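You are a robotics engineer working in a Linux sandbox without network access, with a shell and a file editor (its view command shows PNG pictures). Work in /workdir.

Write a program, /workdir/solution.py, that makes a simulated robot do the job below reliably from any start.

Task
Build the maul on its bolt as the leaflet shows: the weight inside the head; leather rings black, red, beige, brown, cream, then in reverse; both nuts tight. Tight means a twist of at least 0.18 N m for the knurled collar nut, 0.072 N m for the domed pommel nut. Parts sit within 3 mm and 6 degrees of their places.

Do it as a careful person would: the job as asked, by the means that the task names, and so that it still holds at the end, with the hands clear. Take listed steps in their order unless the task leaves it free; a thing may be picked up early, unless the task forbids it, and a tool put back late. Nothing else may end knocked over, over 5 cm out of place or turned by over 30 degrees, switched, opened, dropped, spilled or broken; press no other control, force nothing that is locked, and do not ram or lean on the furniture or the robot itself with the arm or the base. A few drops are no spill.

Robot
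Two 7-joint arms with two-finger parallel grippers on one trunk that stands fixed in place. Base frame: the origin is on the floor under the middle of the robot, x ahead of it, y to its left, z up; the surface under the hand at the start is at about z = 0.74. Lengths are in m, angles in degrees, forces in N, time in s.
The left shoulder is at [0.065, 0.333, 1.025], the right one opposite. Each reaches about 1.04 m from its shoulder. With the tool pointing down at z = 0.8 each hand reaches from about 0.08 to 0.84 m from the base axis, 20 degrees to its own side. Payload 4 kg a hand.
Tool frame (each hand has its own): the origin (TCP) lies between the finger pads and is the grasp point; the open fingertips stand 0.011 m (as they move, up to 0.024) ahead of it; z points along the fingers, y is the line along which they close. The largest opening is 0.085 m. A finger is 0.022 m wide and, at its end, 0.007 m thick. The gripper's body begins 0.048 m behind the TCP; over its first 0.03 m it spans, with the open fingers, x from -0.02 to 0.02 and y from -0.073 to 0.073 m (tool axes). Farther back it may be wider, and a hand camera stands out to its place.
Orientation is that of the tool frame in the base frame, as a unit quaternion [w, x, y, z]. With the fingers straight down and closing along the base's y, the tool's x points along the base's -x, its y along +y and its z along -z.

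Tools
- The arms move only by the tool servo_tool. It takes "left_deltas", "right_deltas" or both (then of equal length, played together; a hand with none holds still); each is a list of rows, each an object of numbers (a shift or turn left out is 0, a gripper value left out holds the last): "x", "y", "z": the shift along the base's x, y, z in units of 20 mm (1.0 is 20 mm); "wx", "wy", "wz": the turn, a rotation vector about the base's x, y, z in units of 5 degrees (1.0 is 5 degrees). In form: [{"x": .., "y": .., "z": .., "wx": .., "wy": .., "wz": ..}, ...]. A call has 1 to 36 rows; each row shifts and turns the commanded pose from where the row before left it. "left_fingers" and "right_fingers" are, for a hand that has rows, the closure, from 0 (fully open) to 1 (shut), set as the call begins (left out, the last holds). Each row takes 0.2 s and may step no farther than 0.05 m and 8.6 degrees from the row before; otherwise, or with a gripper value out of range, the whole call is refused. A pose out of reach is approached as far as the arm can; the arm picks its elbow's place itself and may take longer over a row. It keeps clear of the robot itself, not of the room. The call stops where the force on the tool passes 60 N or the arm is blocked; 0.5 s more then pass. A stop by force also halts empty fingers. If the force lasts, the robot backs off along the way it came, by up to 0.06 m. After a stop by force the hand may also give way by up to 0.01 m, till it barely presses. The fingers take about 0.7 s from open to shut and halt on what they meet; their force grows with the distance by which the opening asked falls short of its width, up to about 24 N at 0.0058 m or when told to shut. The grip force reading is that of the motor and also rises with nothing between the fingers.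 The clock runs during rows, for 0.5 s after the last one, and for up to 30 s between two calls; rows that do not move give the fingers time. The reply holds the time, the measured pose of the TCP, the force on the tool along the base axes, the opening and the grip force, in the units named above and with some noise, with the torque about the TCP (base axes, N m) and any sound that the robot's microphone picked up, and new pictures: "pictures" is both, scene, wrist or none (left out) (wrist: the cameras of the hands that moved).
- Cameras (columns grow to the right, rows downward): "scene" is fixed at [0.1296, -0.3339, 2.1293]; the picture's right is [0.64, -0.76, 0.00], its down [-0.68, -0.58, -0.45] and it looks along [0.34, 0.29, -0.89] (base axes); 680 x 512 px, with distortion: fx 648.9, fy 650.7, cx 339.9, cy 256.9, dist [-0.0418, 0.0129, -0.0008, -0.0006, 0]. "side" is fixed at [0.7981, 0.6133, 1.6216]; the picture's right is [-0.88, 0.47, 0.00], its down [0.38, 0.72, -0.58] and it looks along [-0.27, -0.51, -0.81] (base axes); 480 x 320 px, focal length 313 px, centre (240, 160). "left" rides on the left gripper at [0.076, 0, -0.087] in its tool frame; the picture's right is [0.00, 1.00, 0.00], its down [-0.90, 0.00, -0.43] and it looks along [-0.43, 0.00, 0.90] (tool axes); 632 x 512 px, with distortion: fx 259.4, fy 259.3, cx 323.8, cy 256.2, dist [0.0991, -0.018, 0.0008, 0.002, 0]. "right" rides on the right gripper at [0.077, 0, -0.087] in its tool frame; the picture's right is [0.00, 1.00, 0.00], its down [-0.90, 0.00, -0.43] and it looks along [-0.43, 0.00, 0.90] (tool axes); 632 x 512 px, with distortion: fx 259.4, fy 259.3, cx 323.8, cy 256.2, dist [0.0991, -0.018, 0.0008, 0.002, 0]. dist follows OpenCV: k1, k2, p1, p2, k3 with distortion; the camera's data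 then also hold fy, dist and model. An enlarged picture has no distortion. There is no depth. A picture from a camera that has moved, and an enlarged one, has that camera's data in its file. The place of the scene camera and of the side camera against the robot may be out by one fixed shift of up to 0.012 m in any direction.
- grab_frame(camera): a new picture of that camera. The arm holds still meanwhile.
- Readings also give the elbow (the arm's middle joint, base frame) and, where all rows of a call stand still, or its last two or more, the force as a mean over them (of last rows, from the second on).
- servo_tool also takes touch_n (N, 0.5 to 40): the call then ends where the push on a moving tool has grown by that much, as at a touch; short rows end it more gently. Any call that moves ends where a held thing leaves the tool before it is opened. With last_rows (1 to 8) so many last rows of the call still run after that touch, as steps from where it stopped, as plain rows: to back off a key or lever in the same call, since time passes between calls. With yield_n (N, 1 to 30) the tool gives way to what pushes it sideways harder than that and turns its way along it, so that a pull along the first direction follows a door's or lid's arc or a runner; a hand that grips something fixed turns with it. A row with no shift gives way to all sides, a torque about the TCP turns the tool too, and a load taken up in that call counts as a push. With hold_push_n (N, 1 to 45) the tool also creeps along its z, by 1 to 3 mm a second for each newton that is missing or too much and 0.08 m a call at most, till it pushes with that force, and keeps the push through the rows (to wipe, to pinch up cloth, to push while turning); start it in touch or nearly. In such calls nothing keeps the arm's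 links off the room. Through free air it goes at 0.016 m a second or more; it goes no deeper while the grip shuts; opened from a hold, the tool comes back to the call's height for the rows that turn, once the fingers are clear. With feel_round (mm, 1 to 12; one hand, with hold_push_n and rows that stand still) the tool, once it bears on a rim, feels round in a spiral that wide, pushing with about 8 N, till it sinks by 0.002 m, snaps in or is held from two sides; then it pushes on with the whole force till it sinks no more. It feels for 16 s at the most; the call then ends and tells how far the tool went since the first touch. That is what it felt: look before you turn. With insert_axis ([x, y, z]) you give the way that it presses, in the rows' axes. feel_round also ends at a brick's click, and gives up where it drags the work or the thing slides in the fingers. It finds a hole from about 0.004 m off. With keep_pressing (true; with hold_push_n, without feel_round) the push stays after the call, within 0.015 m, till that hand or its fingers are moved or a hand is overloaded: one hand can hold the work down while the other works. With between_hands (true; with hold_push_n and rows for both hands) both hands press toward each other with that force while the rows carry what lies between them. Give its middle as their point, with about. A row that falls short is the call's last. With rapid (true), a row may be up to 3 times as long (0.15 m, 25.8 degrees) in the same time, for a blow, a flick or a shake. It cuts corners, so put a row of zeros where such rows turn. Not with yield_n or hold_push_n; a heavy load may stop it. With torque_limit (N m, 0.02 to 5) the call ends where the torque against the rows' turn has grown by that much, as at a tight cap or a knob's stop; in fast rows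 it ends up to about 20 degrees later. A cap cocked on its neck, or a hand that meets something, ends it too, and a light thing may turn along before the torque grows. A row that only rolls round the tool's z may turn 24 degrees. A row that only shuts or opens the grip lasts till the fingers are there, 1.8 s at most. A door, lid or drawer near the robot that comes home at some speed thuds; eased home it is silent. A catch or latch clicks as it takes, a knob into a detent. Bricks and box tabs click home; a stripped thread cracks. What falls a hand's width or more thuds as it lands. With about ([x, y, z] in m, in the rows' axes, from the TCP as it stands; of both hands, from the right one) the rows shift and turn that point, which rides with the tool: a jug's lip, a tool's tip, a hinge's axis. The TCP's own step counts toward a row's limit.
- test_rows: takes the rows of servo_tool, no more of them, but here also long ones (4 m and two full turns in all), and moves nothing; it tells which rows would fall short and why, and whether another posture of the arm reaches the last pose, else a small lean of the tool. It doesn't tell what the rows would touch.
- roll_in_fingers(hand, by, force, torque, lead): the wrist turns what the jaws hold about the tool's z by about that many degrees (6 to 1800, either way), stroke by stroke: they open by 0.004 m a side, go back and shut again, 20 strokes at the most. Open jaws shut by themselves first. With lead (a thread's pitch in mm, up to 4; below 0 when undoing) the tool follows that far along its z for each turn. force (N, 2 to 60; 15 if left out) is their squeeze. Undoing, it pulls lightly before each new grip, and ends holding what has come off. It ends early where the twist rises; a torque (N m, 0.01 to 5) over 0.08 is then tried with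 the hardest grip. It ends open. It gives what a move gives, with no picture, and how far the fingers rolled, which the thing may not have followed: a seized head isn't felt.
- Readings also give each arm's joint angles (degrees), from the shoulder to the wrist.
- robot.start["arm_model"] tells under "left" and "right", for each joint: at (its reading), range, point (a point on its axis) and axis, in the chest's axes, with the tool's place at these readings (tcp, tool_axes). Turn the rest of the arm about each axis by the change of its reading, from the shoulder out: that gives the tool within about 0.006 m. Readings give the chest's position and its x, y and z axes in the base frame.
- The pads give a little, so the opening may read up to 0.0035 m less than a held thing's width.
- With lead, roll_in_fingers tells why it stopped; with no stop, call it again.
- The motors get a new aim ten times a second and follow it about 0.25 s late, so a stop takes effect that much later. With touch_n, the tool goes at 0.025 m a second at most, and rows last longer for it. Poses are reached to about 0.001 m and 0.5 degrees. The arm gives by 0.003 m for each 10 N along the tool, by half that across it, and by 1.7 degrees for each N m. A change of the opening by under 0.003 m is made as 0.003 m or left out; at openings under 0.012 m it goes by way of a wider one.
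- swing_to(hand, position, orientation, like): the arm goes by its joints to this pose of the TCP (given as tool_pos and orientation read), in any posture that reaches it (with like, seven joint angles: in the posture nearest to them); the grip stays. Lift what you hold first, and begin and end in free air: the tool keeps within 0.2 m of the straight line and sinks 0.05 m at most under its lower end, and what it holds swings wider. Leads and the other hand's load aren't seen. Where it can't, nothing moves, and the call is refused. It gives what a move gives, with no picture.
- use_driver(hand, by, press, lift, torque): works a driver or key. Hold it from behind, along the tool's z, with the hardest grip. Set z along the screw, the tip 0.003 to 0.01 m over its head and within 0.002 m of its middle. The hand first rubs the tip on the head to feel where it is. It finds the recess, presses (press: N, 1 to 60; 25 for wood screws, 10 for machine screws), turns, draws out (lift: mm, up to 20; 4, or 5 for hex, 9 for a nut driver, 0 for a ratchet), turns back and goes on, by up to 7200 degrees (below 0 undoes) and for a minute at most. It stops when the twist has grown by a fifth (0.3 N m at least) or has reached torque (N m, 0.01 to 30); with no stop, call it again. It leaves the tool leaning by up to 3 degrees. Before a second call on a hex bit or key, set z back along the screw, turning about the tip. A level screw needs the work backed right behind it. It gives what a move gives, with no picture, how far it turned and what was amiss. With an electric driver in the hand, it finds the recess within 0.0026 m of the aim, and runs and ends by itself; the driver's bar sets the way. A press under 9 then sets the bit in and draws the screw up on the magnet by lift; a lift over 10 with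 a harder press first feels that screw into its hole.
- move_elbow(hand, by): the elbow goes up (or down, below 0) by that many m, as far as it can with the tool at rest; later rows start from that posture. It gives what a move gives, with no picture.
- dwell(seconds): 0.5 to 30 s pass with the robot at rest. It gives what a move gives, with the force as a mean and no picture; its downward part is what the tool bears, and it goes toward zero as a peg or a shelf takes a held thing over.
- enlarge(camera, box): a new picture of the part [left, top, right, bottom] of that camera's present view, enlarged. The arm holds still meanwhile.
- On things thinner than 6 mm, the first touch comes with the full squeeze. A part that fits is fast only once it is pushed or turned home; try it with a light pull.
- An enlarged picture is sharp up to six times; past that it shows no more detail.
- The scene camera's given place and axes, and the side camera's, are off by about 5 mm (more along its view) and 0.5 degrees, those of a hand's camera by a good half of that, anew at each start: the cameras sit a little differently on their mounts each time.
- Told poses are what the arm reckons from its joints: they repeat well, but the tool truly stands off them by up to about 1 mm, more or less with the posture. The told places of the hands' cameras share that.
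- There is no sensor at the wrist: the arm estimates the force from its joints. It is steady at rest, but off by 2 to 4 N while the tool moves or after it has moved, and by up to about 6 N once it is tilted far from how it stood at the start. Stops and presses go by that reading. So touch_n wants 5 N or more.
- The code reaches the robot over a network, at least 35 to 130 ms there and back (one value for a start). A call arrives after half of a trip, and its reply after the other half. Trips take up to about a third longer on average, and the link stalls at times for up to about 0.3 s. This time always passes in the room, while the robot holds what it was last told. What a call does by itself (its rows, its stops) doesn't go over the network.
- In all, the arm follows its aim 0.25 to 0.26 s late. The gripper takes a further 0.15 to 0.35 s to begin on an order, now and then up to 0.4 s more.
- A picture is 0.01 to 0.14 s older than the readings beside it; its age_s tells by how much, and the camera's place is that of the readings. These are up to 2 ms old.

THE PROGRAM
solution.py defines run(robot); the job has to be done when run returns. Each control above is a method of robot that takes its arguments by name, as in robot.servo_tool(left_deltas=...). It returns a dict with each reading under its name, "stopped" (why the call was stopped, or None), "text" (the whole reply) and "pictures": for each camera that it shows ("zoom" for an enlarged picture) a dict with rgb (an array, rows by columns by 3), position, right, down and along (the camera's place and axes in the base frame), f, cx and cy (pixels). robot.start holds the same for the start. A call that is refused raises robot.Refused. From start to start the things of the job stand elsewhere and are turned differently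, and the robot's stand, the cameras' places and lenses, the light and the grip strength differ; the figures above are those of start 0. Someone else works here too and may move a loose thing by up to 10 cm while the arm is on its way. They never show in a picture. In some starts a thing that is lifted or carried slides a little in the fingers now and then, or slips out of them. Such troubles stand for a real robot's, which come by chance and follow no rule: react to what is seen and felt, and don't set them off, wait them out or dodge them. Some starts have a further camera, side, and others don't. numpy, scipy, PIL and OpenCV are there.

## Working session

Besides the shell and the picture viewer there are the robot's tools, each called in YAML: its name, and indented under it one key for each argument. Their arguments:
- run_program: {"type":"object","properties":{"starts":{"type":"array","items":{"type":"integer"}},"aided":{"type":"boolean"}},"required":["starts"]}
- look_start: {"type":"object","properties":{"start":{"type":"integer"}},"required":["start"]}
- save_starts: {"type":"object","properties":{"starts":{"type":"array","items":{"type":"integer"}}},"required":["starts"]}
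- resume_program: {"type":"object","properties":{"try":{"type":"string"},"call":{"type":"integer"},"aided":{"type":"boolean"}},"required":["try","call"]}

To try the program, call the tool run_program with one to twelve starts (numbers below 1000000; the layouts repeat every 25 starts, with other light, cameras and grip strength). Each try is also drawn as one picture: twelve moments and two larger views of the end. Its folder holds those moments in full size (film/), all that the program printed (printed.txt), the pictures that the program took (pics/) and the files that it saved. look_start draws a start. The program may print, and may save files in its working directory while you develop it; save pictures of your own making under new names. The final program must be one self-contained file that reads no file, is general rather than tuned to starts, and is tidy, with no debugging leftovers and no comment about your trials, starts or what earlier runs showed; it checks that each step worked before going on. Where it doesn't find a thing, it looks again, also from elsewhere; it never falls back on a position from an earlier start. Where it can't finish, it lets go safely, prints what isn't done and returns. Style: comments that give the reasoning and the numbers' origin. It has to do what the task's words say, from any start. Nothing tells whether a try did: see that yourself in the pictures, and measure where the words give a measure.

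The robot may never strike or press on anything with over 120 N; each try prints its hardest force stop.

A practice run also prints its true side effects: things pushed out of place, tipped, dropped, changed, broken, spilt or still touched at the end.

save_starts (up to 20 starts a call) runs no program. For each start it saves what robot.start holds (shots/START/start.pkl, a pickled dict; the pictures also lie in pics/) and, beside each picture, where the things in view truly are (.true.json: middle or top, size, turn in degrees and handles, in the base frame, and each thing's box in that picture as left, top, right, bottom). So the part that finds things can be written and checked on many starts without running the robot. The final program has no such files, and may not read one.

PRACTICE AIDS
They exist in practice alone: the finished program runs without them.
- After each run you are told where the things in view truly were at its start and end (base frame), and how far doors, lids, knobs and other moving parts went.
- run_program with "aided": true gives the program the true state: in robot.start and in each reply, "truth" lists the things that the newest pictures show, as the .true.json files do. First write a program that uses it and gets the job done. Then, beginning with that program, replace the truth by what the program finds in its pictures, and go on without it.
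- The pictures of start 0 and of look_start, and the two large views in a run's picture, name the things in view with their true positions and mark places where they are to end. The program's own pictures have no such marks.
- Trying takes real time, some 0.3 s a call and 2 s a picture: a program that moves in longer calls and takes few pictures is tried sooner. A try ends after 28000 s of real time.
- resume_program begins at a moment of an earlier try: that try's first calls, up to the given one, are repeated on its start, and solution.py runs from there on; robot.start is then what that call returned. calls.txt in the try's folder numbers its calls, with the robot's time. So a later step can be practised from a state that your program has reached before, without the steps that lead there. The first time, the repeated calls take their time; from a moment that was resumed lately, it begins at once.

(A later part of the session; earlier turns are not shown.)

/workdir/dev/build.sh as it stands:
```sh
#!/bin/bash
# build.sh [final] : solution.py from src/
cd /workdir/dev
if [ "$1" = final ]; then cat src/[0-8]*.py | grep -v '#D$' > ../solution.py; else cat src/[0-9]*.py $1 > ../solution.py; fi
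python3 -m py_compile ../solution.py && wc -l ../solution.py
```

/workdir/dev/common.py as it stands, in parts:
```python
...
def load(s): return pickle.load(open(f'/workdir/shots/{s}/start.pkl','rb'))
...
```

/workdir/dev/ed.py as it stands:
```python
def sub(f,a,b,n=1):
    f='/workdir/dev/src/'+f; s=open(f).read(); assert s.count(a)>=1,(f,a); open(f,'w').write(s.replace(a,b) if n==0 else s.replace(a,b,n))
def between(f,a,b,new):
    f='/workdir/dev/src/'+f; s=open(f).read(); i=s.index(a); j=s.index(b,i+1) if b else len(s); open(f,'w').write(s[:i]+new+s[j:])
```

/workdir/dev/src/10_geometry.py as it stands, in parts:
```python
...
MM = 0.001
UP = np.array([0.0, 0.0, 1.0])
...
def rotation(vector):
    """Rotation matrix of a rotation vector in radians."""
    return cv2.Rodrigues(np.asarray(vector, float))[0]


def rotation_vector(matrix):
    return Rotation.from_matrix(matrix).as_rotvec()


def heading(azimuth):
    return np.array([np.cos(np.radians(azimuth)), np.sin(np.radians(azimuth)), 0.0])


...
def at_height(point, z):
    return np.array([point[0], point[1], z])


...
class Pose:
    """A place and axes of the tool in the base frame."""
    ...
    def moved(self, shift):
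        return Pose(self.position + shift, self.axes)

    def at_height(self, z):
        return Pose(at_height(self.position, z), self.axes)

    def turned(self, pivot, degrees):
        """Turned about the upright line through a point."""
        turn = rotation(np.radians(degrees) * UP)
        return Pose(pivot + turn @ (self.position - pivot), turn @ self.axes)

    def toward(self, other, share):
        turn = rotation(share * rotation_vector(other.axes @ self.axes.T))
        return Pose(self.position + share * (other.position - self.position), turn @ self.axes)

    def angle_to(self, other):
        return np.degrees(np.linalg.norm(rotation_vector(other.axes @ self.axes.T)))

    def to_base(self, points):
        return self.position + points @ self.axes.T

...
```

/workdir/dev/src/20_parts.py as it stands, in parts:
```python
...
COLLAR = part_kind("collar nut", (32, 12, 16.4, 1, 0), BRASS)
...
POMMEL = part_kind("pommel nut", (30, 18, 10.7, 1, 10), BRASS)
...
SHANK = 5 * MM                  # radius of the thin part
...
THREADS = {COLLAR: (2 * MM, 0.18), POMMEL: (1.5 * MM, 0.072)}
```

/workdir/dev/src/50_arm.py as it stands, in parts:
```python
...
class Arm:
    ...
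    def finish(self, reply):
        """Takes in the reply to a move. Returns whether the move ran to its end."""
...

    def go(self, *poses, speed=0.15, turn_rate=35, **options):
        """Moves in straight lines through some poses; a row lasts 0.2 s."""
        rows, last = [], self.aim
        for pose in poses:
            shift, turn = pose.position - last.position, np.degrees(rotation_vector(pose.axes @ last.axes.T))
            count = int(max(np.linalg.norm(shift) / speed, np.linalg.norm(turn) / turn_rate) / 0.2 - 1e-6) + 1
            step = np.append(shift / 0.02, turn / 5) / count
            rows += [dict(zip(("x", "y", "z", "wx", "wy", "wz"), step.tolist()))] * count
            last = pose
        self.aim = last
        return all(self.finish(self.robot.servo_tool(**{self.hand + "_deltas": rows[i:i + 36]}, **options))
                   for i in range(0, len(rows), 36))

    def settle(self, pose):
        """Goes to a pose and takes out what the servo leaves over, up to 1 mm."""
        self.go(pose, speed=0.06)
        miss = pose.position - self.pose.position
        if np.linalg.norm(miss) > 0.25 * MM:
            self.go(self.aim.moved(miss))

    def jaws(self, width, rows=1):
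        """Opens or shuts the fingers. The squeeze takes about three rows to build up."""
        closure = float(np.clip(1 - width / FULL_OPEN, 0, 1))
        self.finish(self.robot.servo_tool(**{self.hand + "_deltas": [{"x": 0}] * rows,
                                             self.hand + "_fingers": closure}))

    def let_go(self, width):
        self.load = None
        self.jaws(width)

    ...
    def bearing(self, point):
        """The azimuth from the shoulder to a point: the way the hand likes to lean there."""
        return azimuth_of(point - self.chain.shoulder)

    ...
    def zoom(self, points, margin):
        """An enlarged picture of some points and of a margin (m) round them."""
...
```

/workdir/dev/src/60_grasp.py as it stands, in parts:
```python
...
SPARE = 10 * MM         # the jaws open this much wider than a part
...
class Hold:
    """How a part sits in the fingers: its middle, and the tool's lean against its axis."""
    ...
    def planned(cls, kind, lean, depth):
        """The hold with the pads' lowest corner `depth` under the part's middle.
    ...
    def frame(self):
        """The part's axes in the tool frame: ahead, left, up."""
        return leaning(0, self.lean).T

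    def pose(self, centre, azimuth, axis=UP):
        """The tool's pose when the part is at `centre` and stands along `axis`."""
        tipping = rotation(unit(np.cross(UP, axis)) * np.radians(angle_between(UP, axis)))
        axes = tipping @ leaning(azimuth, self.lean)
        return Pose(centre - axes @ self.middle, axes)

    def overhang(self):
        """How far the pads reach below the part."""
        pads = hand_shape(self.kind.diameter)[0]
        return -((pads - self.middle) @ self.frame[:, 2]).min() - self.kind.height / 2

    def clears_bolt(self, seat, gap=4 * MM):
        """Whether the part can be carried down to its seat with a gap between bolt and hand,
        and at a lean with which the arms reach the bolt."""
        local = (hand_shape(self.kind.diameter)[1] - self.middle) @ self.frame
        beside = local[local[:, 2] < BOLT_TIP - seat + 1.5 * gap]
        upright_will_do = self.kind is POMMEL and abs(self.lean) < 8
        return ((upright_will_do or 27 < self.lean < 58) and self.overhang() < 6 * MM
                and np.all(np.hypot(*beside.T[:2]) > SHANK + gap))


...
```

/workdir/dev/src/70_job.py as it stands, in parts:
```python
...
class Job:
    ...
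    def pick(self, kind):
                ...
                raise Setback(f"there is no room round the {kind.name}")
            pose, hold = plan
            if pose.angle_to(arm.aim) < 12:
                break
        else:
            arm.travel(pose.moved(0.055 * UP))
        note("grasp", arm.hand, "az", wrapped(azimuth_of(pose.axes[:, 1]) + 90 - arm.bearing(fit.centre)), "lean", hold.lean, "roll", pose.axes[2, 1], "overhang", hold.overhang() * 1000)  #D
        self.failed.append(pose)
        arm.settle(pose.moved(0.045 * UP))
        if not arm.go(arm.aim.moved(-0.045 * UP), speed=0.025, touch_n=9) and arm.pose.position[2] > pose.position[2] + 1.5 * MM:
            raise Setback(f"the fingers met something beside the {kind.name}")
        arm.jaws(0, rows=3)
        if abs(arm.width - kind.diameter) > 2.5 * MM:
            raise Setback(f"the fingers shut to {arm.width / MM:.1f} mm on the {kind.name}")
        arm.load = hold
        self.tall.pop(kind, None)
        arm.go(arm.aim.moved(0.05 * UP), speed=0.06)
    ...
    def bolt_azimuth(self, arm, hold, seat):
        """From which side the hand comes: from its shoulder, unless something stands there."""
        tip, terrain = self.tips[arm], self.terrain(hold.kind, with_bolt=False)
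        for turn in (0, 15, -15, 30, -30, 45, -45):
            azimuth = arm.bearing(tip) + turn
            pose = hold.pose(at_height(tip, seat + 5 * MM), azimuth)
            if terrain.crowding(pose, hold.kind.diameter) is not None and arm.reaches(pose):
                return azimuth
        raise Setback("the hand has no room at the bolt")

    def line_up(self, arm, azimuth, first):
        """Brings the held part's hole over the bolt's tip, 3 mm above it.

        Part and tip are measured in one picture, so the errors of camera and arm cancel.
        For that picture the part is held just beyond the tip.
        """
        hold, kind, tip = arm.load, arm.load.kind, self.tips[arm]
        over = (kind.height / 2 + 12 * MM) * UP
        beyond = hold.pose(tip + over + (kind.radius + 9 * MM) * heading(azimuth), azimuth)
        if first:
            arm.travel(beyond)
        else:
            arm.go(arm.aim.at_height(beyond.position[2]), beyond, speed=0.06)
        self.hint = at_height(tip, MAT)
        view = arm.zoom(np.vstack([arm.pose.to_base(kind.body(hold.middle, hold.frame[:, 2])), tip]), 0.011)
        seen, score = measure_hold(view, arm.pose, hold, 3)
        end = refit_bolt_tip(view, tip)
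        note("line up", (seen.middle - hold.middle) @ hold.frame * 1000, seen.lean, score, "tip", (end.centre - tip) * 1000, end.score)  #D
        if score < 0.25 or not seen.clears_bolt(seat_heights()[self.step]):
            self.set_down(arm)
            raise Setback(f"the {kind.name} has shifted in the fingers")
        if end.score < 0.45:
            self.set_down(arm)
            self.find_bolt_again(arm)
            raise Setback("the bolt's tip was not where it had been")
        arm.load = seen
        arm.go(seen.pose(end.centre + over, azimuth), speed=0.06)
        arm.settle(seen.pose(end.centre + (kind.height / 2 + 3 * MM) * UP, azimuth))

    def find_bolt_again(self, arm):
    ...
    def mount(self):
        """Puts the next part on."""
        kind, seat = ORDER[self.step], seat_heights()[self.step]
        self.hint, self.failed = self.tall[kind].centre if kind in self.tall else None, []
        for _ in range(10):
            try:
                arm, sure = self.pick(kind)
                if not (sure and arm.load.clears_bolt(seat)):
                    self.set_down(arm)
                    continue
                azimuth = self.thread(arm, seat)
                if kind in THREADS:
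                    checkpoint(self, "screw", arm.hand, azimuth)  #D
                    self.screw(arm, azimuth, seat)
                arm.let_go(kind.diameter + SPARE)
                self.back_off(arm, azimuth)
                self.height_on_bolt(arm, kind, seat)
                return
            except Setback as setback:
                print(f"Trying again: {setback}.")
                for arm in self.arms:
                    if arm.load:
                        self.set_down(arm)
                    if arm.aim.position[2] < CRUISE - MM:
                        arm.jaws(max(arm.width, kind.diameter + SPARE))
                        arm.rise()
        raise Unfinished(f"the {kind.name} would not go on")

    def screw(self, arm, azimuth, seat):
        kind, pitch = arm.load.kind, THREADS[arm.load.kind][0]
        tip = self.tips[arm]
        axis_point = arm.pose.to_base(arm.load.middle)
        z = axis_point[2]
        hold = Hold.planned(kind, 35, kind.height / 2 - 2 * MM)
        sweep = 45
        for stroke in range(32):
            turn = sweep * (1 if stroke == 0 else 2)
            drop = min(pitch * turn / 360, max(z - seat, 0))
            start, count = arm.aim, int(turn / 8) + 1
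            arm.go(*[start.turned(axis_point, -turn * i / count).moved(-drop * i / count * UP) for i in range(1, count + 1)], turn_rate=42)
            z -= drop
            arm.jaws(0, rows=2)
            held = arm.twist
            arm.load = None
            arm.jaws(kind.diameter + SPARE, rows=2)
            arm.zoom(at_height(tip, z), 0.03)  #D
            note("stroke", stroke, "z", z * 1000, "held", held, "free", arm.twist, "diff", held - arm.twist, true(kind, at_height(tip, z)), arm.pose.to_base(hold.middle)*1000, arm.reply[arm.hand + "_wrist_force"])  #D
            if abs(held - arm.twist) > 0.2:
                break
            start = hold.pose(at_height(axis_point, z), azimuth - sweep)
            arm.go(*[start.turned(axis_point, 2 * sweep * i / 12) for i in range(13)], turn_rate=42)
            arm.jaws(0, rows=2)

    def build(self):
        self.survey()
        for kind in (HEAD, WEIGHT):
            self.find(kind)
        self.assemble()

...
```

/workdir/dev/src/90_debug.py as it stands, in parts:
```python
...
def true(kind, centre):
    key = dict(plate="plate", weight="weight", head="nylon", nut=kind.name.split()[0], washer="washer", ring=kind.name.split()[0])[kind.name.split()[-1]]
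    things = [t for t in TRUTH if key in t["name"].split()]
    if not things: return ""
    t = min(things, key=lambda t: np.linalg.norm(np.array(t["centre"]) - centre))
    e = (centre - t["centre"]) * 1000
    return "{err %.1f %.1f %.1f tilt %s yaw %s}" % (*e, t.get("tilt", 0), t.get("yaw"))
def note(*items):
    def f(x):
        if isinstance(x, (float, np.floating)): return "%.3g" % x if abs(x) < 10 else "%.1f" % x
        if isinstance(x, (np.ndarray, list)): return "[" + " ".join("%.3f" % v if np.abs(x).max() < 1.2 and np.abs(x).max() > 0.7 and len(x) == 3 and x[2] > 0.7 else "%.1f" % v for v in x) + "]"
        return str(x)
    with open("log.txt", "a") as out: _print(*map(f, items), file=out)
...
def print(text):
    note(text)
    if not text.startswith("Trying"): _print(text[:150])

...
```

```bash
cd /workdir && ls runs/020_start6 && sed -n '/===== 4/,$p' runs/020_start6/log.txt | grep -v identify | head -70 | cut -c1-170
```

```text
calls.txt
ck_00_step.bin
ck_01_step.bin
ck_02_step.bin
ck_03_step.bin
ck_04_screw.bin
ck_04_step.bin
ck_05_step.bin
film
film.png
log.txt
pics
printed.txt
solution.py
===== 4 collar nut 242.8 40.4
checkpoint 4 step t 242.8
closer [583.4 226.5 754.3] 0 0.805 {err 0.4 1.5 0.3 tilt 0 yaw -84.0}
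grasp left az 0 lean 50 roll 1.39e-17 overhang -1.5
in hand [0.2 -0.0 0.1] 50.1 0.78 w 0.0319 {err 0.7 1.9 0.3 tilt 0 yaw -84.0}
line up [0.0 0.0 -0.0] 50.1 0.806 tip [0.9 0.5 0.0] 0.942
  lowered 956.5 short -0.301 F [1.3 0.3 -0.2] {err -15.4 19.1 -16.8 tilt 0 yaw -119.0}
  lowered 849.0 short -0.301 F [1.4 -0.1 0.7] {err -15.5 18.6 -124.3 tilt 0 yaw -119.0}
  lowered 845.0 short 1.69 F [-1.6 0.4 3.1] {err -16.2 18.6 -126.3 tilt 0 yaw -119.0}
checkpoint 4 screw t 311.4
stroke 0 z 846.4 held -0.17 free -0.13 diff -0.04 {err 0.4 0.9 0.4 tilt 0 yaw -161.0} [626.8 -17.6 846.4] [1.1 1.1 0.1]
stroke 1 z 845.9 held -0.08 free -0.09 diff 0.01 {err 0.4 0.9 0.9 tilt 0 yaw 109.0} [626.3 -19.3 846.4] [1.7 1.8 1.4]
stroke 2 z 845.4 held -0.11 free -0.17 diff 0.06 {err 0.4 0.9 0.4 tilt 0 yaw 19.0} [626.4 -18.9 846.3] [1.4 1.2 1.4]
stroke 3 z 844.9 held -0.08 free -0.08 diff 0 {err 0.4 0.9 0.9 tilt 0 yaw -70.0} [626.3 -18.7 846.3] [1.2 0.8 1.2]
stroke 4 z 844.4 held -0.2 free -0.15 diff -0.05 {err 0.4 0.9 0.4 tilt 0 yaw -160.0} [626.2 -19.1 846.7] [1.5 0.8 0.6]
stroke 5 z 843.9 held -0.14 free -0.09 diff -0.05 {err 0.4 0.9 0.9 tilt 0 yaw 110.0} [626.4 -18.7 846.2] [1.000 1.100 1.000]
stroke 6 z 843.4 held -0.1 free -0.14 diff 0.04 {err 0.4 0.9 0.4 tilt 0 yaw 21.0} [626.1 -19.4 846.8] [1.2 1.0 0.1]
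stroke 7 z 842.9 held 0.02 free -0.03 diff 0.05 {err 0.4 0.9 0.9 tilt 0 yaw -69.0} [626.5 -19.0 846.8] [1.0 2.3 1.0]
stroke 8 z 842.4 held -0.17 free -0.23 diff 0.06 {err 0.4 0.9 0.4 tilt 0 yaw -158.0} [626.4 -18.8 846.3] [1.5 0.6 1.0]
stroke 9 z 841.9 held -0.22 free -0.12 diff -0.1 {err 0.4 0.9 0.9 tilt 0 yaw 112.0} [626.3 -19.2 846.4] [1.1 -0.1 2.3]
stroke 10 z 841.4 held -0.2 free -0.15 diff -0.05 {err 0.4 0.9 0.4 tilt 0 yaw 22.0} [626.3 -19.1 846.6] [0.3 0.6 0.7]
stroke 11 z 840.9 held -0.12 free -0.17 diff 0.05 {err 0.4 0.9 0.9 tilt 0 yaw -68.0} [626.2 -19.0 847.0] [2.0 0.3 1.5]
stroke 12 z 840.4 held -0.18 free -0.15 diff -0.03 {err 0.4 0.9 0.4 tilt 0 yaw -158.0} [626.4 -19.3 846.3] [1.7 0.9 -0.6]
stroke 13 z 839.9 held -0.25 free -0.16 diff -0.09 {err 0.4 0.9 0.9 tilt 0 yaw 112.0} [626.2 -19.0 846.3] [2.2 1.1 1.7]
stroke 14 z 839.4 held -0.15 free -0.2 diff 0.05 {err 0.4 0.9 0.4 tilt 0 yaw 22.0} [626.2 -19.1 846.6] [1.2 0.8 0.6]
stroke 15 z 838.9 held -0.11 free -0.14 diff 0.03 {err 0.4 0.9 0.9 tilt 0 yaw -68.0} [626.2 -19.4 846.0] [1.0 1.0 0.7]
stroke 16 z 838.4 held -0.07 free -0.03 diff -0.04 {err 0.4 0.9 0.4 tilt 0 yaw -158.0} [626.2 -19.3 846.2] [1.3 1.3 1.0]
stroke 17 z 837.9 held -0.25 free -0.13 diff -0.12 {err 0.4 0.9 0.9 tilt 0 yaw 114.0} [626.2 -19.0 846.2] [0.3 0.4 1.3]
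stroke 18 z 837.4 held -0.02 free -0.1 diff 0.08 {err 0.4 0.9 0.4 tilt 0 yaw 112.0} [626.5 -17.9 849.7] [0.9 1.1 1.5]
stroke 19 z 836.9 held -0.14 free -0.24 diff 0.1 {err 0.4 0.9 -0.1 tilt 0 yaw 111.0} [626.7 -17.1 849.2] [1.9 0.3 0.5]
stroke 20 z 836.4 held 0.02 free -0.06 diff 0.08 {err 0.4 0.9 -0.6 tilt 0 yaw 108.0} [626.3 -19.6 849.3] [1.5 -0.1 1.7]
stroke 21 z 835.9 held -0.17 free -0.25 diff 0.08 {err 0.4 0.9 -1.1 tilt 0 yaw 108.0} [625.8 -21.7 849.2] [1.9 0.9 -0.2]
stroke 22 z 835.4 held -0.24 free -0.1 diff -0.14 {err 0.4 0.9 -1.6 tilt 0 yaw 108.0} [626.1 -19.2 846.1] [0.9 1.3 0.6]
stroke 23 z 834.9 held -0.04 free -0.09 diff 0.05 {err 0.4 0.9 -2.1 tilt 0 yaw 108.0} [626.2 -18.8 846.3] [1.2 0.1 2.0]
stroke 24 z 834.4 held -0.19 free -0.17 diff -0.02 {err 0.4 0.9 -2.6 tilt 0 yaw 108.0} [626.1 -19.3 846.1] [0.600 0.600 1.000]
stroke 25 z 834.0 held -0.06 free -0.14 diff 0.08 {err 0.4 0.9 -3.0 tilt 0 yaw 108.0} [626.1 -18.9 846.4] [0.200 0.200 0.800]
stroke 26 z 834.0 held -0.16 free -0.22 diff 0.06 {err 0.4 0.9 -3.0 tilt 0 yaw 108.0} [626.5 -17.0 848.8] [1.1 -0.1 0.2]
stroke 27 z 834.0 held -0.03 free -0.06 diff 0.03 {err 0.4 0.9 -3.0 tilt 0 yaw 108.0} [626.2 -18.9 846.1] [0.900 0.300 0.900]
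stroke 28 z 834.0 held -0.02 free -0.08 diff 0.06 {err 0.4 0.9 -3.0 tilt 0 yaw 108.0} [626.4 -18.5 846.5] [0.700 0.800 1.000]
stroke 29 z 834.0 held -0.12 free -0.23 diff 0.11 {err 0.4 0.9 -3.0 tilt 0 yaw 107.0} [626.2 -18.4 848.3] [1.9 1.0 0.3]
stroke 30 z 834.0 held -0.07 free -0.06 diff -0.01 {err 0.4 0.9 -3.0 tilt 0 yaw 107.0} [626.3 -19.0 846.6] [0.200 0.300 0.800]
stroke 31 z 834.0 held -0.1 free -0.14 diff 0.04 {err 0.4 0.9 -3.0 tilt 0 yaw 108.0} [626.5 -18.7 846.1] [1.3 0.8 -0.2]
on bolt [-0.3 0.1 3.8] 0.632 {err 0.1 1.0 0.8 tilt 0 yaw 108.0}
===== 5 black ring 647.1 276.1
checkpoint 5 step t 647.1
closer [353.7 272.4 745.0] 0 0.879 {err 0.7 0.4 0.0 tilt 0 yaw 118.0}
grasp left az -75.0 lean 35 roll 0 overhang -1.5
in hand [0.7 -0.1 -0.5] 35.2 0.854 w 0.0276 {err 1.5 0.7 -0.2 tilt 0 yaw 118.0}
line up [0.0 0.0 -0.1] 35.2 0.834 tip [-0.0 0.5 -0.0] 0.65
  lowered 955.5 short 0.15 F [0.900 0.800 0.900] {err -19.3 11.4 -16.3 tilt 0 yaw 173.0}
  lowered 848.0 short 0.45 F [1.7 -0.7 0.6] {err -19.2 11.5 -123.5 tilt 0 yaw 173.0}
  lowered 845.7 short 2.76 F [0.5 0.7 3.9] {err -19.1 11.5 -123.5 tilt 0 yaw 173.0}
line up [0.0 -0.0 -0.0] 35.3 0.844 tip [0.1 0.7 -0.0] 0.678
  lowered 955.5 short 1.51 F [1.3 -0.7 0.3] {err -19.3 12.6 -15.0 tilt 0 yaw 173.0}
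line up [-0.0 -0.0 0.0] 35.2 0.829 tip [0.5 0.3 -0.0] 0.656
  lowered 955.5 short 1.41 F [0.500 -0.300 0.900] {err -18.8 11.6 -16.1 tilt 0 yaw 173.0}
  lowered 848.0 short 0.214 F [0.5 0.4 2.8] {err -18.6 11.4 -124.8 tilt 0 yaw 173.0}
  lowered 845.7 short 2.52 F [-0.3 1.2 5.9] {err -18.5 11.4 -124.8 tilt 0 yaw 173.0}
line up [-0.0 0.0 0.0] 35.3 0.833 tip [0.5 0.8 -0.0] 0.61
  lowered 955.5 short 1.13 F [1.3 0.1 1.0] {err -18.1 12.4 -14.4 tilt 0 yaw 173.0}
  lowered 848.0 short 0.924 F [0.300 -0.900 0.900] {err -18.1 12.9 -122.1 tilt 0 yaw 173.0}
  lowered 845.7 short 2.64 F [-1.5 -0.7 4.3] {err -18.2 12.2 -122.7 tilt 0 yaw 173.0}
set down at [0.532 0.160 0.753] lean 35.3
Trying again: the black ring does not go down the bolt.
closer [532.4 161.3 753.0] 0 0.876 {err 0.4 1.3 0.0 tilt 0 yaw -174.0}
grasp left az 0 lean 35 roll 2.78e-17 overhang -1.5
in hand [-0.0 -0.1 0.1] 35.4 0.846 w 0.0276 {err 1.1 1.6 0.3 tilt 0 yaw -174.0}
line up [-0.0 0.0 -0.0] 35.5 0.843 tip [0.7 2.0 -0.0] 0.608
  lowered 955.5 short -0.69 F [0.9 -0.2 1.4] {err -19.1 14.1 -17.2 tilt 0 yaw 174.0}
  lowered 848.0 short 0.424 F [1.2 -1.0 3.2] {err -19.4 14.1 -123.6 tilt 0 yaw 174.0}
```

```bash
cd /workdir && cat > solution.py <<'E'
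import numpy as np
def run(robot):
    def pos(r): return np.array(r["left_tool_pos"])*1000
    last=pos(robot.servo_tool(left_deltas=[{"z":-0.5}]*4))
    def t(name,rows,**k):
        nonlocal last
        r=robot.servo_tool(left_deltas=rows,**k); p=pos(r)
        print(name,"want",round(sum(q.get("z",0) for q in rows)*20,2),"got",np.round(p-last,1)); last=p
    for z in (-.002,-.004,-.006,-.014,-.026,-.1049,-.254): t(z,[{"z":z}]*30)
    for i in range(6): t("one",[{"z":.025}])
    for i in range(4): t("rot",[{"z":-.002,"wz":(1.5 if i%2 else -1.5)}]*12)
    for i in range(4): t("rot1",[{"z":-.024,"wz":(1.5 if i%2 else -1.5)}]+[{"wz":(1.5 if i%2 else -1.5)}]*11)
    for i in range(3): t("touch",[{"z":-.254}]*10,touch_n=9)
    for i in range(3):
        t("one",[{"z":.025}]); t("jaw",[{"x":0}],left_fingers=(i+1)%2*0.5)
E
```

```text
(no output)
```

run_program:
  starts: [6]
  aided: true

```text
start 6: the program ran to its end; ended at 91 s after 31 calls; force stops 0; side effects: maul board l is still touched; picture: runs/021_start6/film.png
truly, at the start (base frame, m): brass head plate middle [0.625, 0.325, 0.759], turned -90.0 degrees; nylon head middle [0.715, 0.325, 0.774], turned -90.0 degrees; brass head plate middle [0.715, 0.245, 0.759], turned -90.0 degrees; steel weight middle [0.57, 0.155, 0.774], turned 65.0 degrees; black leather ring middle [0.412, -0.362, 0.745], turned 12.0 degrees; red leather ring middle [0.371, 0.161, 0.745], turned 148.0 degrees; beige leather ring middle [0.622, -0.181, 0.753], turned 38.0 degrees; brown leather ring middle [0.668, 0.122, 0.753], turned 146.0 degrees; cream leather ring middle [0.684, -0.321, 0.753], turned 71.0 degrees; cream leather ring middle [0.536, 0.281, 0.753], turned -135.0 degrees; brown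 leather ring middle [0.519, -0.309, 0.753], turned -102.0 degrees; beige leather ring middle [0.717, -0.384, 0.753], turned -121.0 degrees; red leather ring middle [0.541, -0.374, 0.753], turned -20.0 degrees; black leather ring middle [0.353, 0.272, 0.745], turned 118.0 degrees; butt washer middle [0.629, -0.362, 0.758], turned -89.0 degrees; knurled collar nut middle [0.583, 0.225, 0.754], turned -84.0 degrees
truly, at the end (base frame, m): brass head plate middle [0.621, 0.377, 0.759], turned -96.0 degrees; nylon head middle [0.711, 0.367, 0.774], turned -96.0 degrees; brass head plate middle [0.702, 0.287, 0.759], turned -97.0 degrees; steel weight middle [0.548, 0.214, 0.774], turned 58.0 degrees; black leather ring middle [0.412, -0.362, 0.745], turned 12.0 degrees; red leather ring middle [0.371, 0.161, 0.745], turned 148.0 degrees; beige leather ring middle [0.622, -0.181, 0.753], turned 38.0 degrees; brown leather ring middle [0.641, 0.17, 0.753], turned 140.0 degrees; cream leather ring middle [0.684, -0.321, 0.753], turned 71.0 degrees; cream leather ring middle [0.528, 0.342, 0.753], turned -141.0 degrees; brown leather ring middle [0.519, -0.309, 0.753], turned -102.0 degrees; beige leather ring middle [0.717, -0.384, 0.753], turned -121.0 degrees; red leather ring middle [0.541, -0.374, 0.753], turned -20.0 degrees; black leather ring middle [0.353, 0.272, 0.745], turned 118.0 degrees; butt washer middle [0.629, -0.362, 0.758], turned -89.0 degrees; knurled collar nut middle [0.569, 0.282, 0.754], turned -91.0 degrees
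-0.002 want -1.2 got [ 0.  -0.2  0.4]
-0.004 want -2.4 got [ 0.1 -0.1 -3.1]
-0.006 want -3.6 got [ 0.1  0.2 -2.8]
-0.014 want -8.4 got [-0.2 -0.2 -8.6]
-0.026 want -15.6 got [ -0.2   0.8 -15.2]
-0.1049 want -62.94 got [  0.5  -0.3 -63.5]
-0.254 want -152.4 got [  -0.2   -0.3 -153.1]
one want 0.5 got [0.2 0.  0.5]
one want 0.5 got [0. 0. 0.]
one want 0.5 got [0.1 0.3 1.4]
one want 0.5 got [-0.1 -0.1 -0.1]
one want 0.5 got [0.2 0.  1.1]
one want 0.5 got [-0.3 -0.2  0.8]
rot want -0.48 got [-0.8  0.4 -0.6]
rot want -0.48 got [0.2 0.2 0.2]
rot want -0.48 got [ 0.   0.  -0.2]
rot want -0.48 got [-0.1  0.3 -0.2]
rot1 want -0.48 got [-0.2 -0.4  0.1]
rot1 want -0.48 got [ 0.8  0.1 -0.5]
rot1 want -0.48 got [-0.5 -0.5 -0.2]
rot1 want -0.48 got [ 0.1  0.6 -0.6]
touch want -50.8 got [  0.3   0.  -51.7]
touch want -50.8 got [-0.8 -0.7 -8.2]
touch want -50.8 got [ 1.1 -0.6 -0.9]
one want 0.5 got [-0.1  1.   0.7]
jaw want 0 got [ 1.  -1.   4.7]
one want 0.5 got [0. 0. 0.]
jaw want 0 got [0.2 0.6 0.2]
one want 0.5 got [-1.5  0.4 -4.4]
jaw want 0 got [ 0.9 -0.6  4.5]
```

```bash
cd /workdir && cat > solution.py <<'E'
import numpy as np
def run(robot):
    def pos(r): return np.array(r["left_tool_pos"])*1000
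    def s(rows,**k): return pos(robot.servo_tool(left_deltas=rows,**k))
    def series(name,f,n=12):
        p0=s([{"z":0}]); out=[]
        for i in range(n): out.append(round(f(i)[2]-p0[2],1))
        print(name,*out)
    s([{"z":-0.5}]*4)
    series("plain .5",lambda i:s([{"z":-.025}]))
    series("plain .2",lambda i:s([{"z":-.01}]))
    series("long .5",lambda i:s([{"z":-.0025}]*10))
    series("still",lambda i:(s([{"z":-.025}]),s([{"x":0}]*2))[1])
    series("jaw",lambda i:(s([{"z":-.025}]),s([{"x":0}]*2,left_fingers=.5+.1*(i%2)))[1])
    series("rot",lambda i:(s([{"z":-.0025,"wz":1.5}]*10),s([{"wz":-1.5}]*10))[1])
    series("rotxy",lambda i:(s([{"z":-.0025,"wz":1.5,"x":.05}]*10),s([{"wz":-1.5,"x":-.05}]*10))[1])
    series("zoom",lambda i:(s([{"z":-.025}]),robot.enlarge(camera="left",box=[0,0,200,200]))[0])
E
```

```text
(no output)
```

run_program:
  starts: [6]
  aided: true

```text
start 6: the program ran to its end; ended at 236 s after 165 calls; force stops 0; side effects: none; picture: runs/022_start6/film.png
truly, at the start (base frame, m): brass head plate middle [0.625, 0.325, 0.759], turned -90.0 degrees; nylon head middle [0.715, 0.325, 0.774], turned -90.0 degrees; brass head plate middle [0.715, 0.245, 0.759], turned -90.0 degrees; steel weight middle [0.57, 0.155, 0.774], turned 65.0 degrees; black leather ring middle [0.412, -0.362, 0.745], turned 12.0 degrees; red leather ring middle [0.371, 0.161, 0.745], turned 148.0 degrees; beige leather ring middle [0.622, -0.181, 0.753], turned 38.0 degrees; brown leather ring middle [0.668, 0.122, 0.753], turned 146.0 degrees; cream leather ring middle [0.684, -0.321, 0.753], turned 71.0 degrees; cream leather ring middle [0.536, 0.281, 0.753], turned -135.0 degrees; brown leather ring middle [0.519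, -0.309, 0.753], turned -102.0 degrees; beige leather ring middle [0.717, -0.384, 0.753], turned -121.0 degrees; red leather ring middle [0.541, -0.374, 0.753], turned -20.0 degrees; black leather ring middle [0.353, 0.272, 0.745], turned 118.0 degrees; butt washer middle [0.629, -0.362, 0.758], turned -89.0 degrees; knurled collar nut middle [0.583, 0.225, 0.754], turned -84.0 degrees
truly, at the end (base frame, m): brass head plate middle [0.625, 0.325, 0.759], turned -90.0 degrees; nylon head middle [0.715, 0.325, 0.774], turned -90.0 degrees; brass head plate middle [0.715, 0.245, 0.759], turned -90.0 degrees; steel weight middle [0.57, 0.155, 0.774], turned 65.0 degrees; black leather ring middle [0.412, -0.362, 0.745], turned 12.0 degrees; red leather ring middle [0.371, 0.161, 0.745], turned 148.0 degrees; beige leather ring middle [0.622, -0.181, 0.753], turned 38.0 degrees; brown leather ring middle [0.668, 0.122, 0.753], turned 146.0 degrees; cream leather ring middle [0.684, -0.321, 0.753], turned 71.0 degrees; cream leather ring middle [0.536, 0.281, 0.753], turned -135.0 degrees; brown leather ring middle [0.519, -0.309, 0.753], turned -102.0 degrees; beige leather ring middle [0.717, -0.384, 0.753], turned -121.0 degrees; red leather ring middle [0.541, -0.374, 0.753], turned -20.0 degrees; black leather ring middle [0.353, 0.272, 0.745], turned 118.0 degrees; butt washer middle [0.629, -0.362, 0.758], turned -89.0 degrees; knurled collar nut middle [0.583, 0.225, 0.754], turned -84.0 degrees
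plain .5 -1.1 -1.1 -2.1 -2.1 -2.9 -2.9 -4.1 -4.1 -5.0 -4.9 -6.2 -6.1
plain .2 -0.9 -0.4 -0.4 -1.3 -1.2 -1.2 -1.2 -2.1 -2.1 -2.1 -2.1 -2.1
long .5 -1.2 -2.4 -3.3 -4.2 -5.1 -6.2 -7.0 -8.1 -9.2 -10.2 -11.2 -12.3
still -0.7 -0.7 -1.8 -1.8 -2.6 -2.6 -3.5 -3.5 -4.9 -4.9 -5.9 -5.9
jaw -0.6 -1.8 -1.7 -3.0 -2.9 -3.8 -3.7 -5.0 -4.9 -5.9 -5.9 -6.6
rot -0.6 -2.1 -2.6 -3.9 -4.8 -5.6 -6.9 -7.6 -8.7 -10.0 -10.5 -11.7
rotxy -1.0 -1.9 -3.7 -4.8 -5.4 -6.4 -7.0 -8.4 -8.7 -10.5 -11.4 -12.2
zoom 0.1 -1.1 -1.0 -2.0 -1.9 -3.0 -2.9 -3.9 -3.8 -5.2 -5.1 -6.1
```

```bash
cd /workdir/dev && python3 - <<'E'
from ed import *
between('50_arm.py','    def go(self','    def jaws','''    def row_to(self, pose):
        """The row from the commanded pose to another. The robot takes rows to the nearest
        0.1 mm, so they are rounded here, where the next row can make up for it."""
        shift = np.round(pose.position - self.aim.position, 4)
        turn = np.round(np.degrees(rotation_vector(pose.axes @ self.aim.axes.T)), 1)
        self.aim = Pose(self.aim.position + shift, rotation(np.radians(turn)) @ self.aim.axes)
        return dict(zip(("x", "y", "z", "wx", "wy", "wz"), np.append(shift / 0.02, turn / 5).tolist()))

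    def go(self, *poses, speed=0.15, turn_rate=35, **options):
        """Moves in straight lines through some poses; a row lasts 0.2 s."""
        path = []
        for begin, end in zip((self.aim,) + poses, poses):
            seconds = max(np.linalg.norm(end.position - begin.position) / speed, begin.angle_to(end) / turn_rate)
            count = int(seconds / 0.2 - 1e-3) + 1
            path += [begin.toward(end, row / count) for row in range(1, count + 1)]
        for first in range(0, len(path), 36):
            rows = [self.row_to(pose) for pose in path[first:first + 36]]
            if not self.finish(self.robot.servo_tool(**{self.hand + "_deltas": rows}, **options)):
                return False
        if np.linalg.norm(self.aim.position - self.pose.position) > 0.7 * MM: note("   miss", (self.pose.position - self.aim.position) * 1000, len(path), speed)  #D
        return True

''')
sub('70_job.py','arm.settle(pose.moved(0.045 * UP))','arm.go(pose.moved(0.045 * UP), speed=0.06)')
sub('70_job.py','''        arm.go(seen.pose(end.centre + over, azimuth), speed=0.06)
        arm.settle(seen.pose(end.centre + (kind.height / 2 + 3 * MM) * UP, azimuth))
''','''        arm.go(*(seen.pose(end.centre + lift, azimuth) for lift in (over, over - 9 * MM * UP)), speed=0.05)
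''')
sub('70_job.py','''        For that picture the part is held just beyond the tip.
''','''        For that picture the part is held beside the tip, on the side away from the camera.
''')
sub('70_job.py','''        beyond = hold.pose(tip + over + (kind.radius + 9 * MM) * heading(azimuth), azimuth)
''','''        away = np.sign((hold.middle - arm.mount.position) @ hold.frame[:, 0]) * heading(azimuth)
        beyond = hold.pose(tip + over + (kind.radius + 9 * MM) * away, azimuth)
''')
sub('60_grasp.py','''        upright_will_do = self.kind is POMMEL and abs(self.lean) < 8
        return ((upright_will_do or 27 < self.lean < 58) and self.overhang() < 6 * MM
                and np.all(np.hypot(*beside.T[:2]) > SHANK + gap))
''','''        least, most = (-8, 8) if self.kind is POMMEL else (27, 58)      # the wrist's roll turns the pommel
        return least < self.lean < most and self.overhang() < 6 * MM and np.all(np.hypot(*beside.T[:2]) > SHANK + gap)
''')
sub('70_job.py','''            azimuth = arm.bearing(tip) + turn
''','''            azimuth = arm.bearing(tip) + turn + (90 if hold.kind is POMMEL else 0)
''')
sub('70_job.py','''                    self.screw(arm, azimuth, seat)
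''','''                    (self.screw if kind is COLLAR else self.screw_pommel)(arm, azimuth, seat)
''')
between('70_job.py','    def screw(self','    def build','''    def stroke(self, arm, pivot, degrees, drop=0.0, **options):
        """Swings the hand round the bolt; below 0 is clockwise, which screws a nut down."""
        start, shares = arm.aim, np.linspace(0, 1, int(abs(degrees) / 8) + 2)[1:]
        return arm.go(*(start.turned(pivot, degrees * share).moved(-drop * share * UP) for share in shares),
                      turn_rate=42, **options)

    def screw(self, arm, azimuth, seat):
        kind, pitch = arm.load.kind, THREADS[arm.load.kind][0]
        tip = self.tips[arm]
        axis_point = arm.pose.to_base(arm.load.middle)
        z = axis_point[2]
        hold = Hold.planned(kind, 38, kind.height / 2 - 2 * MM)
        sweep = 45
        for stroke in range(30):
            turn = sweep * (1 if stroke == 0 else 2)
            drop = min(pitch * turn / 360, max(z - seat, 0))
            self.stroke(arm, axis_point, -turn, drop)
            z -= drop
            moving = arm.twist
            held = [(arm.jaws(0, rows=2), arm.twist)[1] for _ in range(1 if stroke < 21 else 3)]
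            force = arm.reply[arm.hand + "_wrist_force"]  #D
            arm.load = None
            free = [(arm.jaws(kind.diameter + SPARE, rows=2), arm.twist)[1] for _ in range(1 if stroke < 21 else 3)]
            arm.zoom(at_height(tip, z), 0.03)  #D
            note("stroke", stroke, "z", z * 1000, moving, "held", str(held), "free", str(free), true(kind, at_height(tip, z)), arm.pose.to_base(hold.middle)*1000, force, arm.reply["text"][-60:] if "crack" in arm.reply["text"] else "")  #D
            arm.go(hold.pose(at_height(axis_point, z), azimuth - sweep))
            self.stroke(arm, axis_point, 2 * sweep)
            arm.jaws(0, rows=2)

    def screw_pommel(self, arm, azimuth, seat):
        kind, (pitch, tight) = POMMEL, THREADS[POMMEL]
        centre = arm.pose.to_base(arm.load.middle)
        self.stroke(arm, centre, -240, pitch * 240 / 360)
        note("first turn", arm.reply["text"])  #D
        centre = arm.pose.to_base(arm.load.middle)
        arm.let_go(kind.diameter + SPARE)
        arm.go(Hold.planned(kind, 0, kind.height / 2 - 1.5 * MM).pose(centre, azimuth - 90))
        arm.zoom(centre, 0.03)  #D
        for _ in range(4):
            reply = self.robot.roll_in_fingers(hand=arm.hand, by=1800, lead=pitch / MM, torque=0.12)
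            arm.finish(reply)
            note("roll", reply["text"], {k: v for k, v in reply.items() if not k.startswith(("left", "right", "text", "truth", "pictures"))})  #D
            arm.aim = arm.pose
            arm.zoom(centre, 0.03)  #D
            if reply["stopped"]:
                break

''')
E
./build.sh
```

```text
1481 ../solution.py
```

run_program:
  starts: [6,7]
  aided: true

```text
start 6: the program ran to its end; ended at 1268 s after 836 calls; force stops 0; side effects: none; picture: runs/023_start6/film.png
truly, at the start (base frame, m): brass head plate middle [0.625, 0.325, 0.759], turned -90.0 degrees; nylon head middle [0.715, 0.325, 0.774], turned -90.0 degrees; brass head plate middle [0.715, 0.245, 0.759], turned -90.0 degrees; steel weight middle [0.57, 0.155, 0.774], turned 65.0 degrees; black leather ring middle [0.412, -0.362, 0.745], turned 12.0 degrees; red leather ring middle [0.371, 0.161, 0.745], turned 148.0 degrees; beige leather ring middle [0.622, -0.181, 0.753], turned 38.0 degrees; brown leather ring middle [0.668, 0.122, 0.753], turned 146.0 degrees; cream leather ring middle [0.684, -0.321, 0.753], turned 71.0 degrees; cream leather ring middle [0.536, 0.281, 0.753], turned -135.0 degrees; brown leather ring middle [0.519, -0.309, 0.753], turned -102.0 degrees; beige leather ring middle [0.717, -0.384, 0.753], turned -121.0 degrees; red leather ring middle [0.541, -0.374, 0.753], turned -20.0 degrees; black leather ring middle [0.353, 0.272, 0.745], turned 118.0 degrees; butt washer middle [0.629, -0.362, 0.758], turned -89.0 degrees; knurled collar nut middle [0.583, 0.225, 0.754], turned -84.0 degrees
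truly, at the end (base frame, m): brass head plate middle [0.621, -0.013, 0.767], turned -144.0 degrees; nylon head middle [0.621, -0.012, 0.796], turned -145.0 degrees; brass head plate middle [0.621, -0.013, 0.825], turned -139.0 degrees; steel weight middle [0.621, -0.013, 0.796], turned 28.0 degrees; black leather ring middle [0.62, -0.013, 0.845], turned -10.0 degrees; red leather ring middle [0.621, -0.014, 0.855], turned -154.0 degrees; beige leather ring middle [0.621, -0.014, 0.865], turned 60.0 degrees; brown leather ring middle [0.621, -0.014, 0.905], turned 148.0 degrees; cream leather ring middle [0.621, -0.014, 0.885], turned 121.0 degrees; cream leather ring middle [0.621, -0.014, 0.895], turned -154.0 degrees; brown leather ring middle [0.621, -0.014, 0.875], turned -15.0 degrees; beige leather ring middle [0.621, -0.014, 0.915], turned -83.0 degrees; red leather ring middle [0.62, -0.013, 0.925], turned 20.0 degrees; black leather ring middle [0.621, -0.013, 0.935], turned 173.0 degrees; butt washer middle [0.629, -0.362, 0.758], turned -89.0 degrees; knurled collar nut middle [0.621, -0.013, 0.834], turned -144.0 degrees
Stopped: the butt washer lies where no hand gets at it. Not on the bolt: butt washer, pommel nut.

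start 7: the program ran to its end; ended at 1258 s after 773 calls; force stops 0; side effects: none; picture: runs/023_start7/film.png
truly, at the start (base frame, m): brass head plate middle [0.625, 0.325, 0.759], turned -90.0 degrees; nylon head middle [0.747, 0.345, 0.774], turned 14.0 degrees; brass head plate middle [0.715, 0.245, 0.759], turned -90.0 degrees; steel weight middle [0.733, 0.13, 0.774], turned -136.0 degrees; black leather ring middle [0.433, -0.365, 0.745], turned 124.0 degrees; red leather ring middle [0.339, 0.236, 0.745], turned -162.0 degrees; beige leather ring middle [0.682, -0.22, 0.753], turned 115.0 degrees; brown leather ring middle [0.583, 0.131, 0.753], turned 85.0 degrees; cream leather ring middle [0.574, -0.338, 0.753], turned -131.0 degrees; cream leather ring middle [0.465, 0.118, 0.745], turned -177.0 degrees; brown leather ring middle [0.528, -0.402, 0.753], turned 138.0 degrees; beige leather ring middle [0.652, -0.153, 0.751], turned 16.0 degrees; red leather ring middle [0.481, -0.188, 0.75], turned 143.0 degrees; black leather ring middle [0.518, 0.143, 0.753], turned -37.0 degrees; butt washer middle [0.625, -0.365, 0.758], turned -90.0 degrees; knurled collar nut middle [0.608, 0.216, 0.754], turned -126.0 degrees
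truly, at the end (base frame, m): brass head plate middle [0.625, -0.021, 0.825], turned -137.0 degrees; nylon head middle [0.624, -0.021, 0.796], turned -36.0 degrees; brass head plate middle [0.624, -0.02, 0.767], turned -130.0 degrees; steel weight middle [0.624, -0.021, 0.796], turned -167.0 degrees; black leather ring middle [0.625, -0.02, 0.845], turned 96.0 degrees; red leather ring middle [0.625, -0.02, 0.855], turned -98.0 degrees; beige leather ring middle [0.625, -0.02, 0.865], turned 147.0 degrees; brown leather ring middle [0.625, -0.02, 0.875], turned 75.0 degrees; cream leather ring middle [0.625, -0.02, 0.885], turned -101.0 degrees; cream leather ring middle [0.625, -0.02, 0.895], turned 179.0 degrees; brown leather ring middle [0.625, -0.02, 0.905], turned 169.0 degrees; beige leather ring middle [0.625, -0.02, 0.915], turned -16.0 degrees; red leather ring middle [0.625, -0.02, 0.925], turned 23.0 degrees; black leather ring middle [0.624, -0.02, 0.935], turned -46.0 degrees; butt washer middle [0.625, -0.365, 0.758], turned -90.0 degrees; knurled collar nut middle [0.625, -0.02, 0.834], turned -167.0 degrees
Stopped: the butt washer lies where no hand gets at it. Not on the bolt: butt washer, pommel nut.
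```

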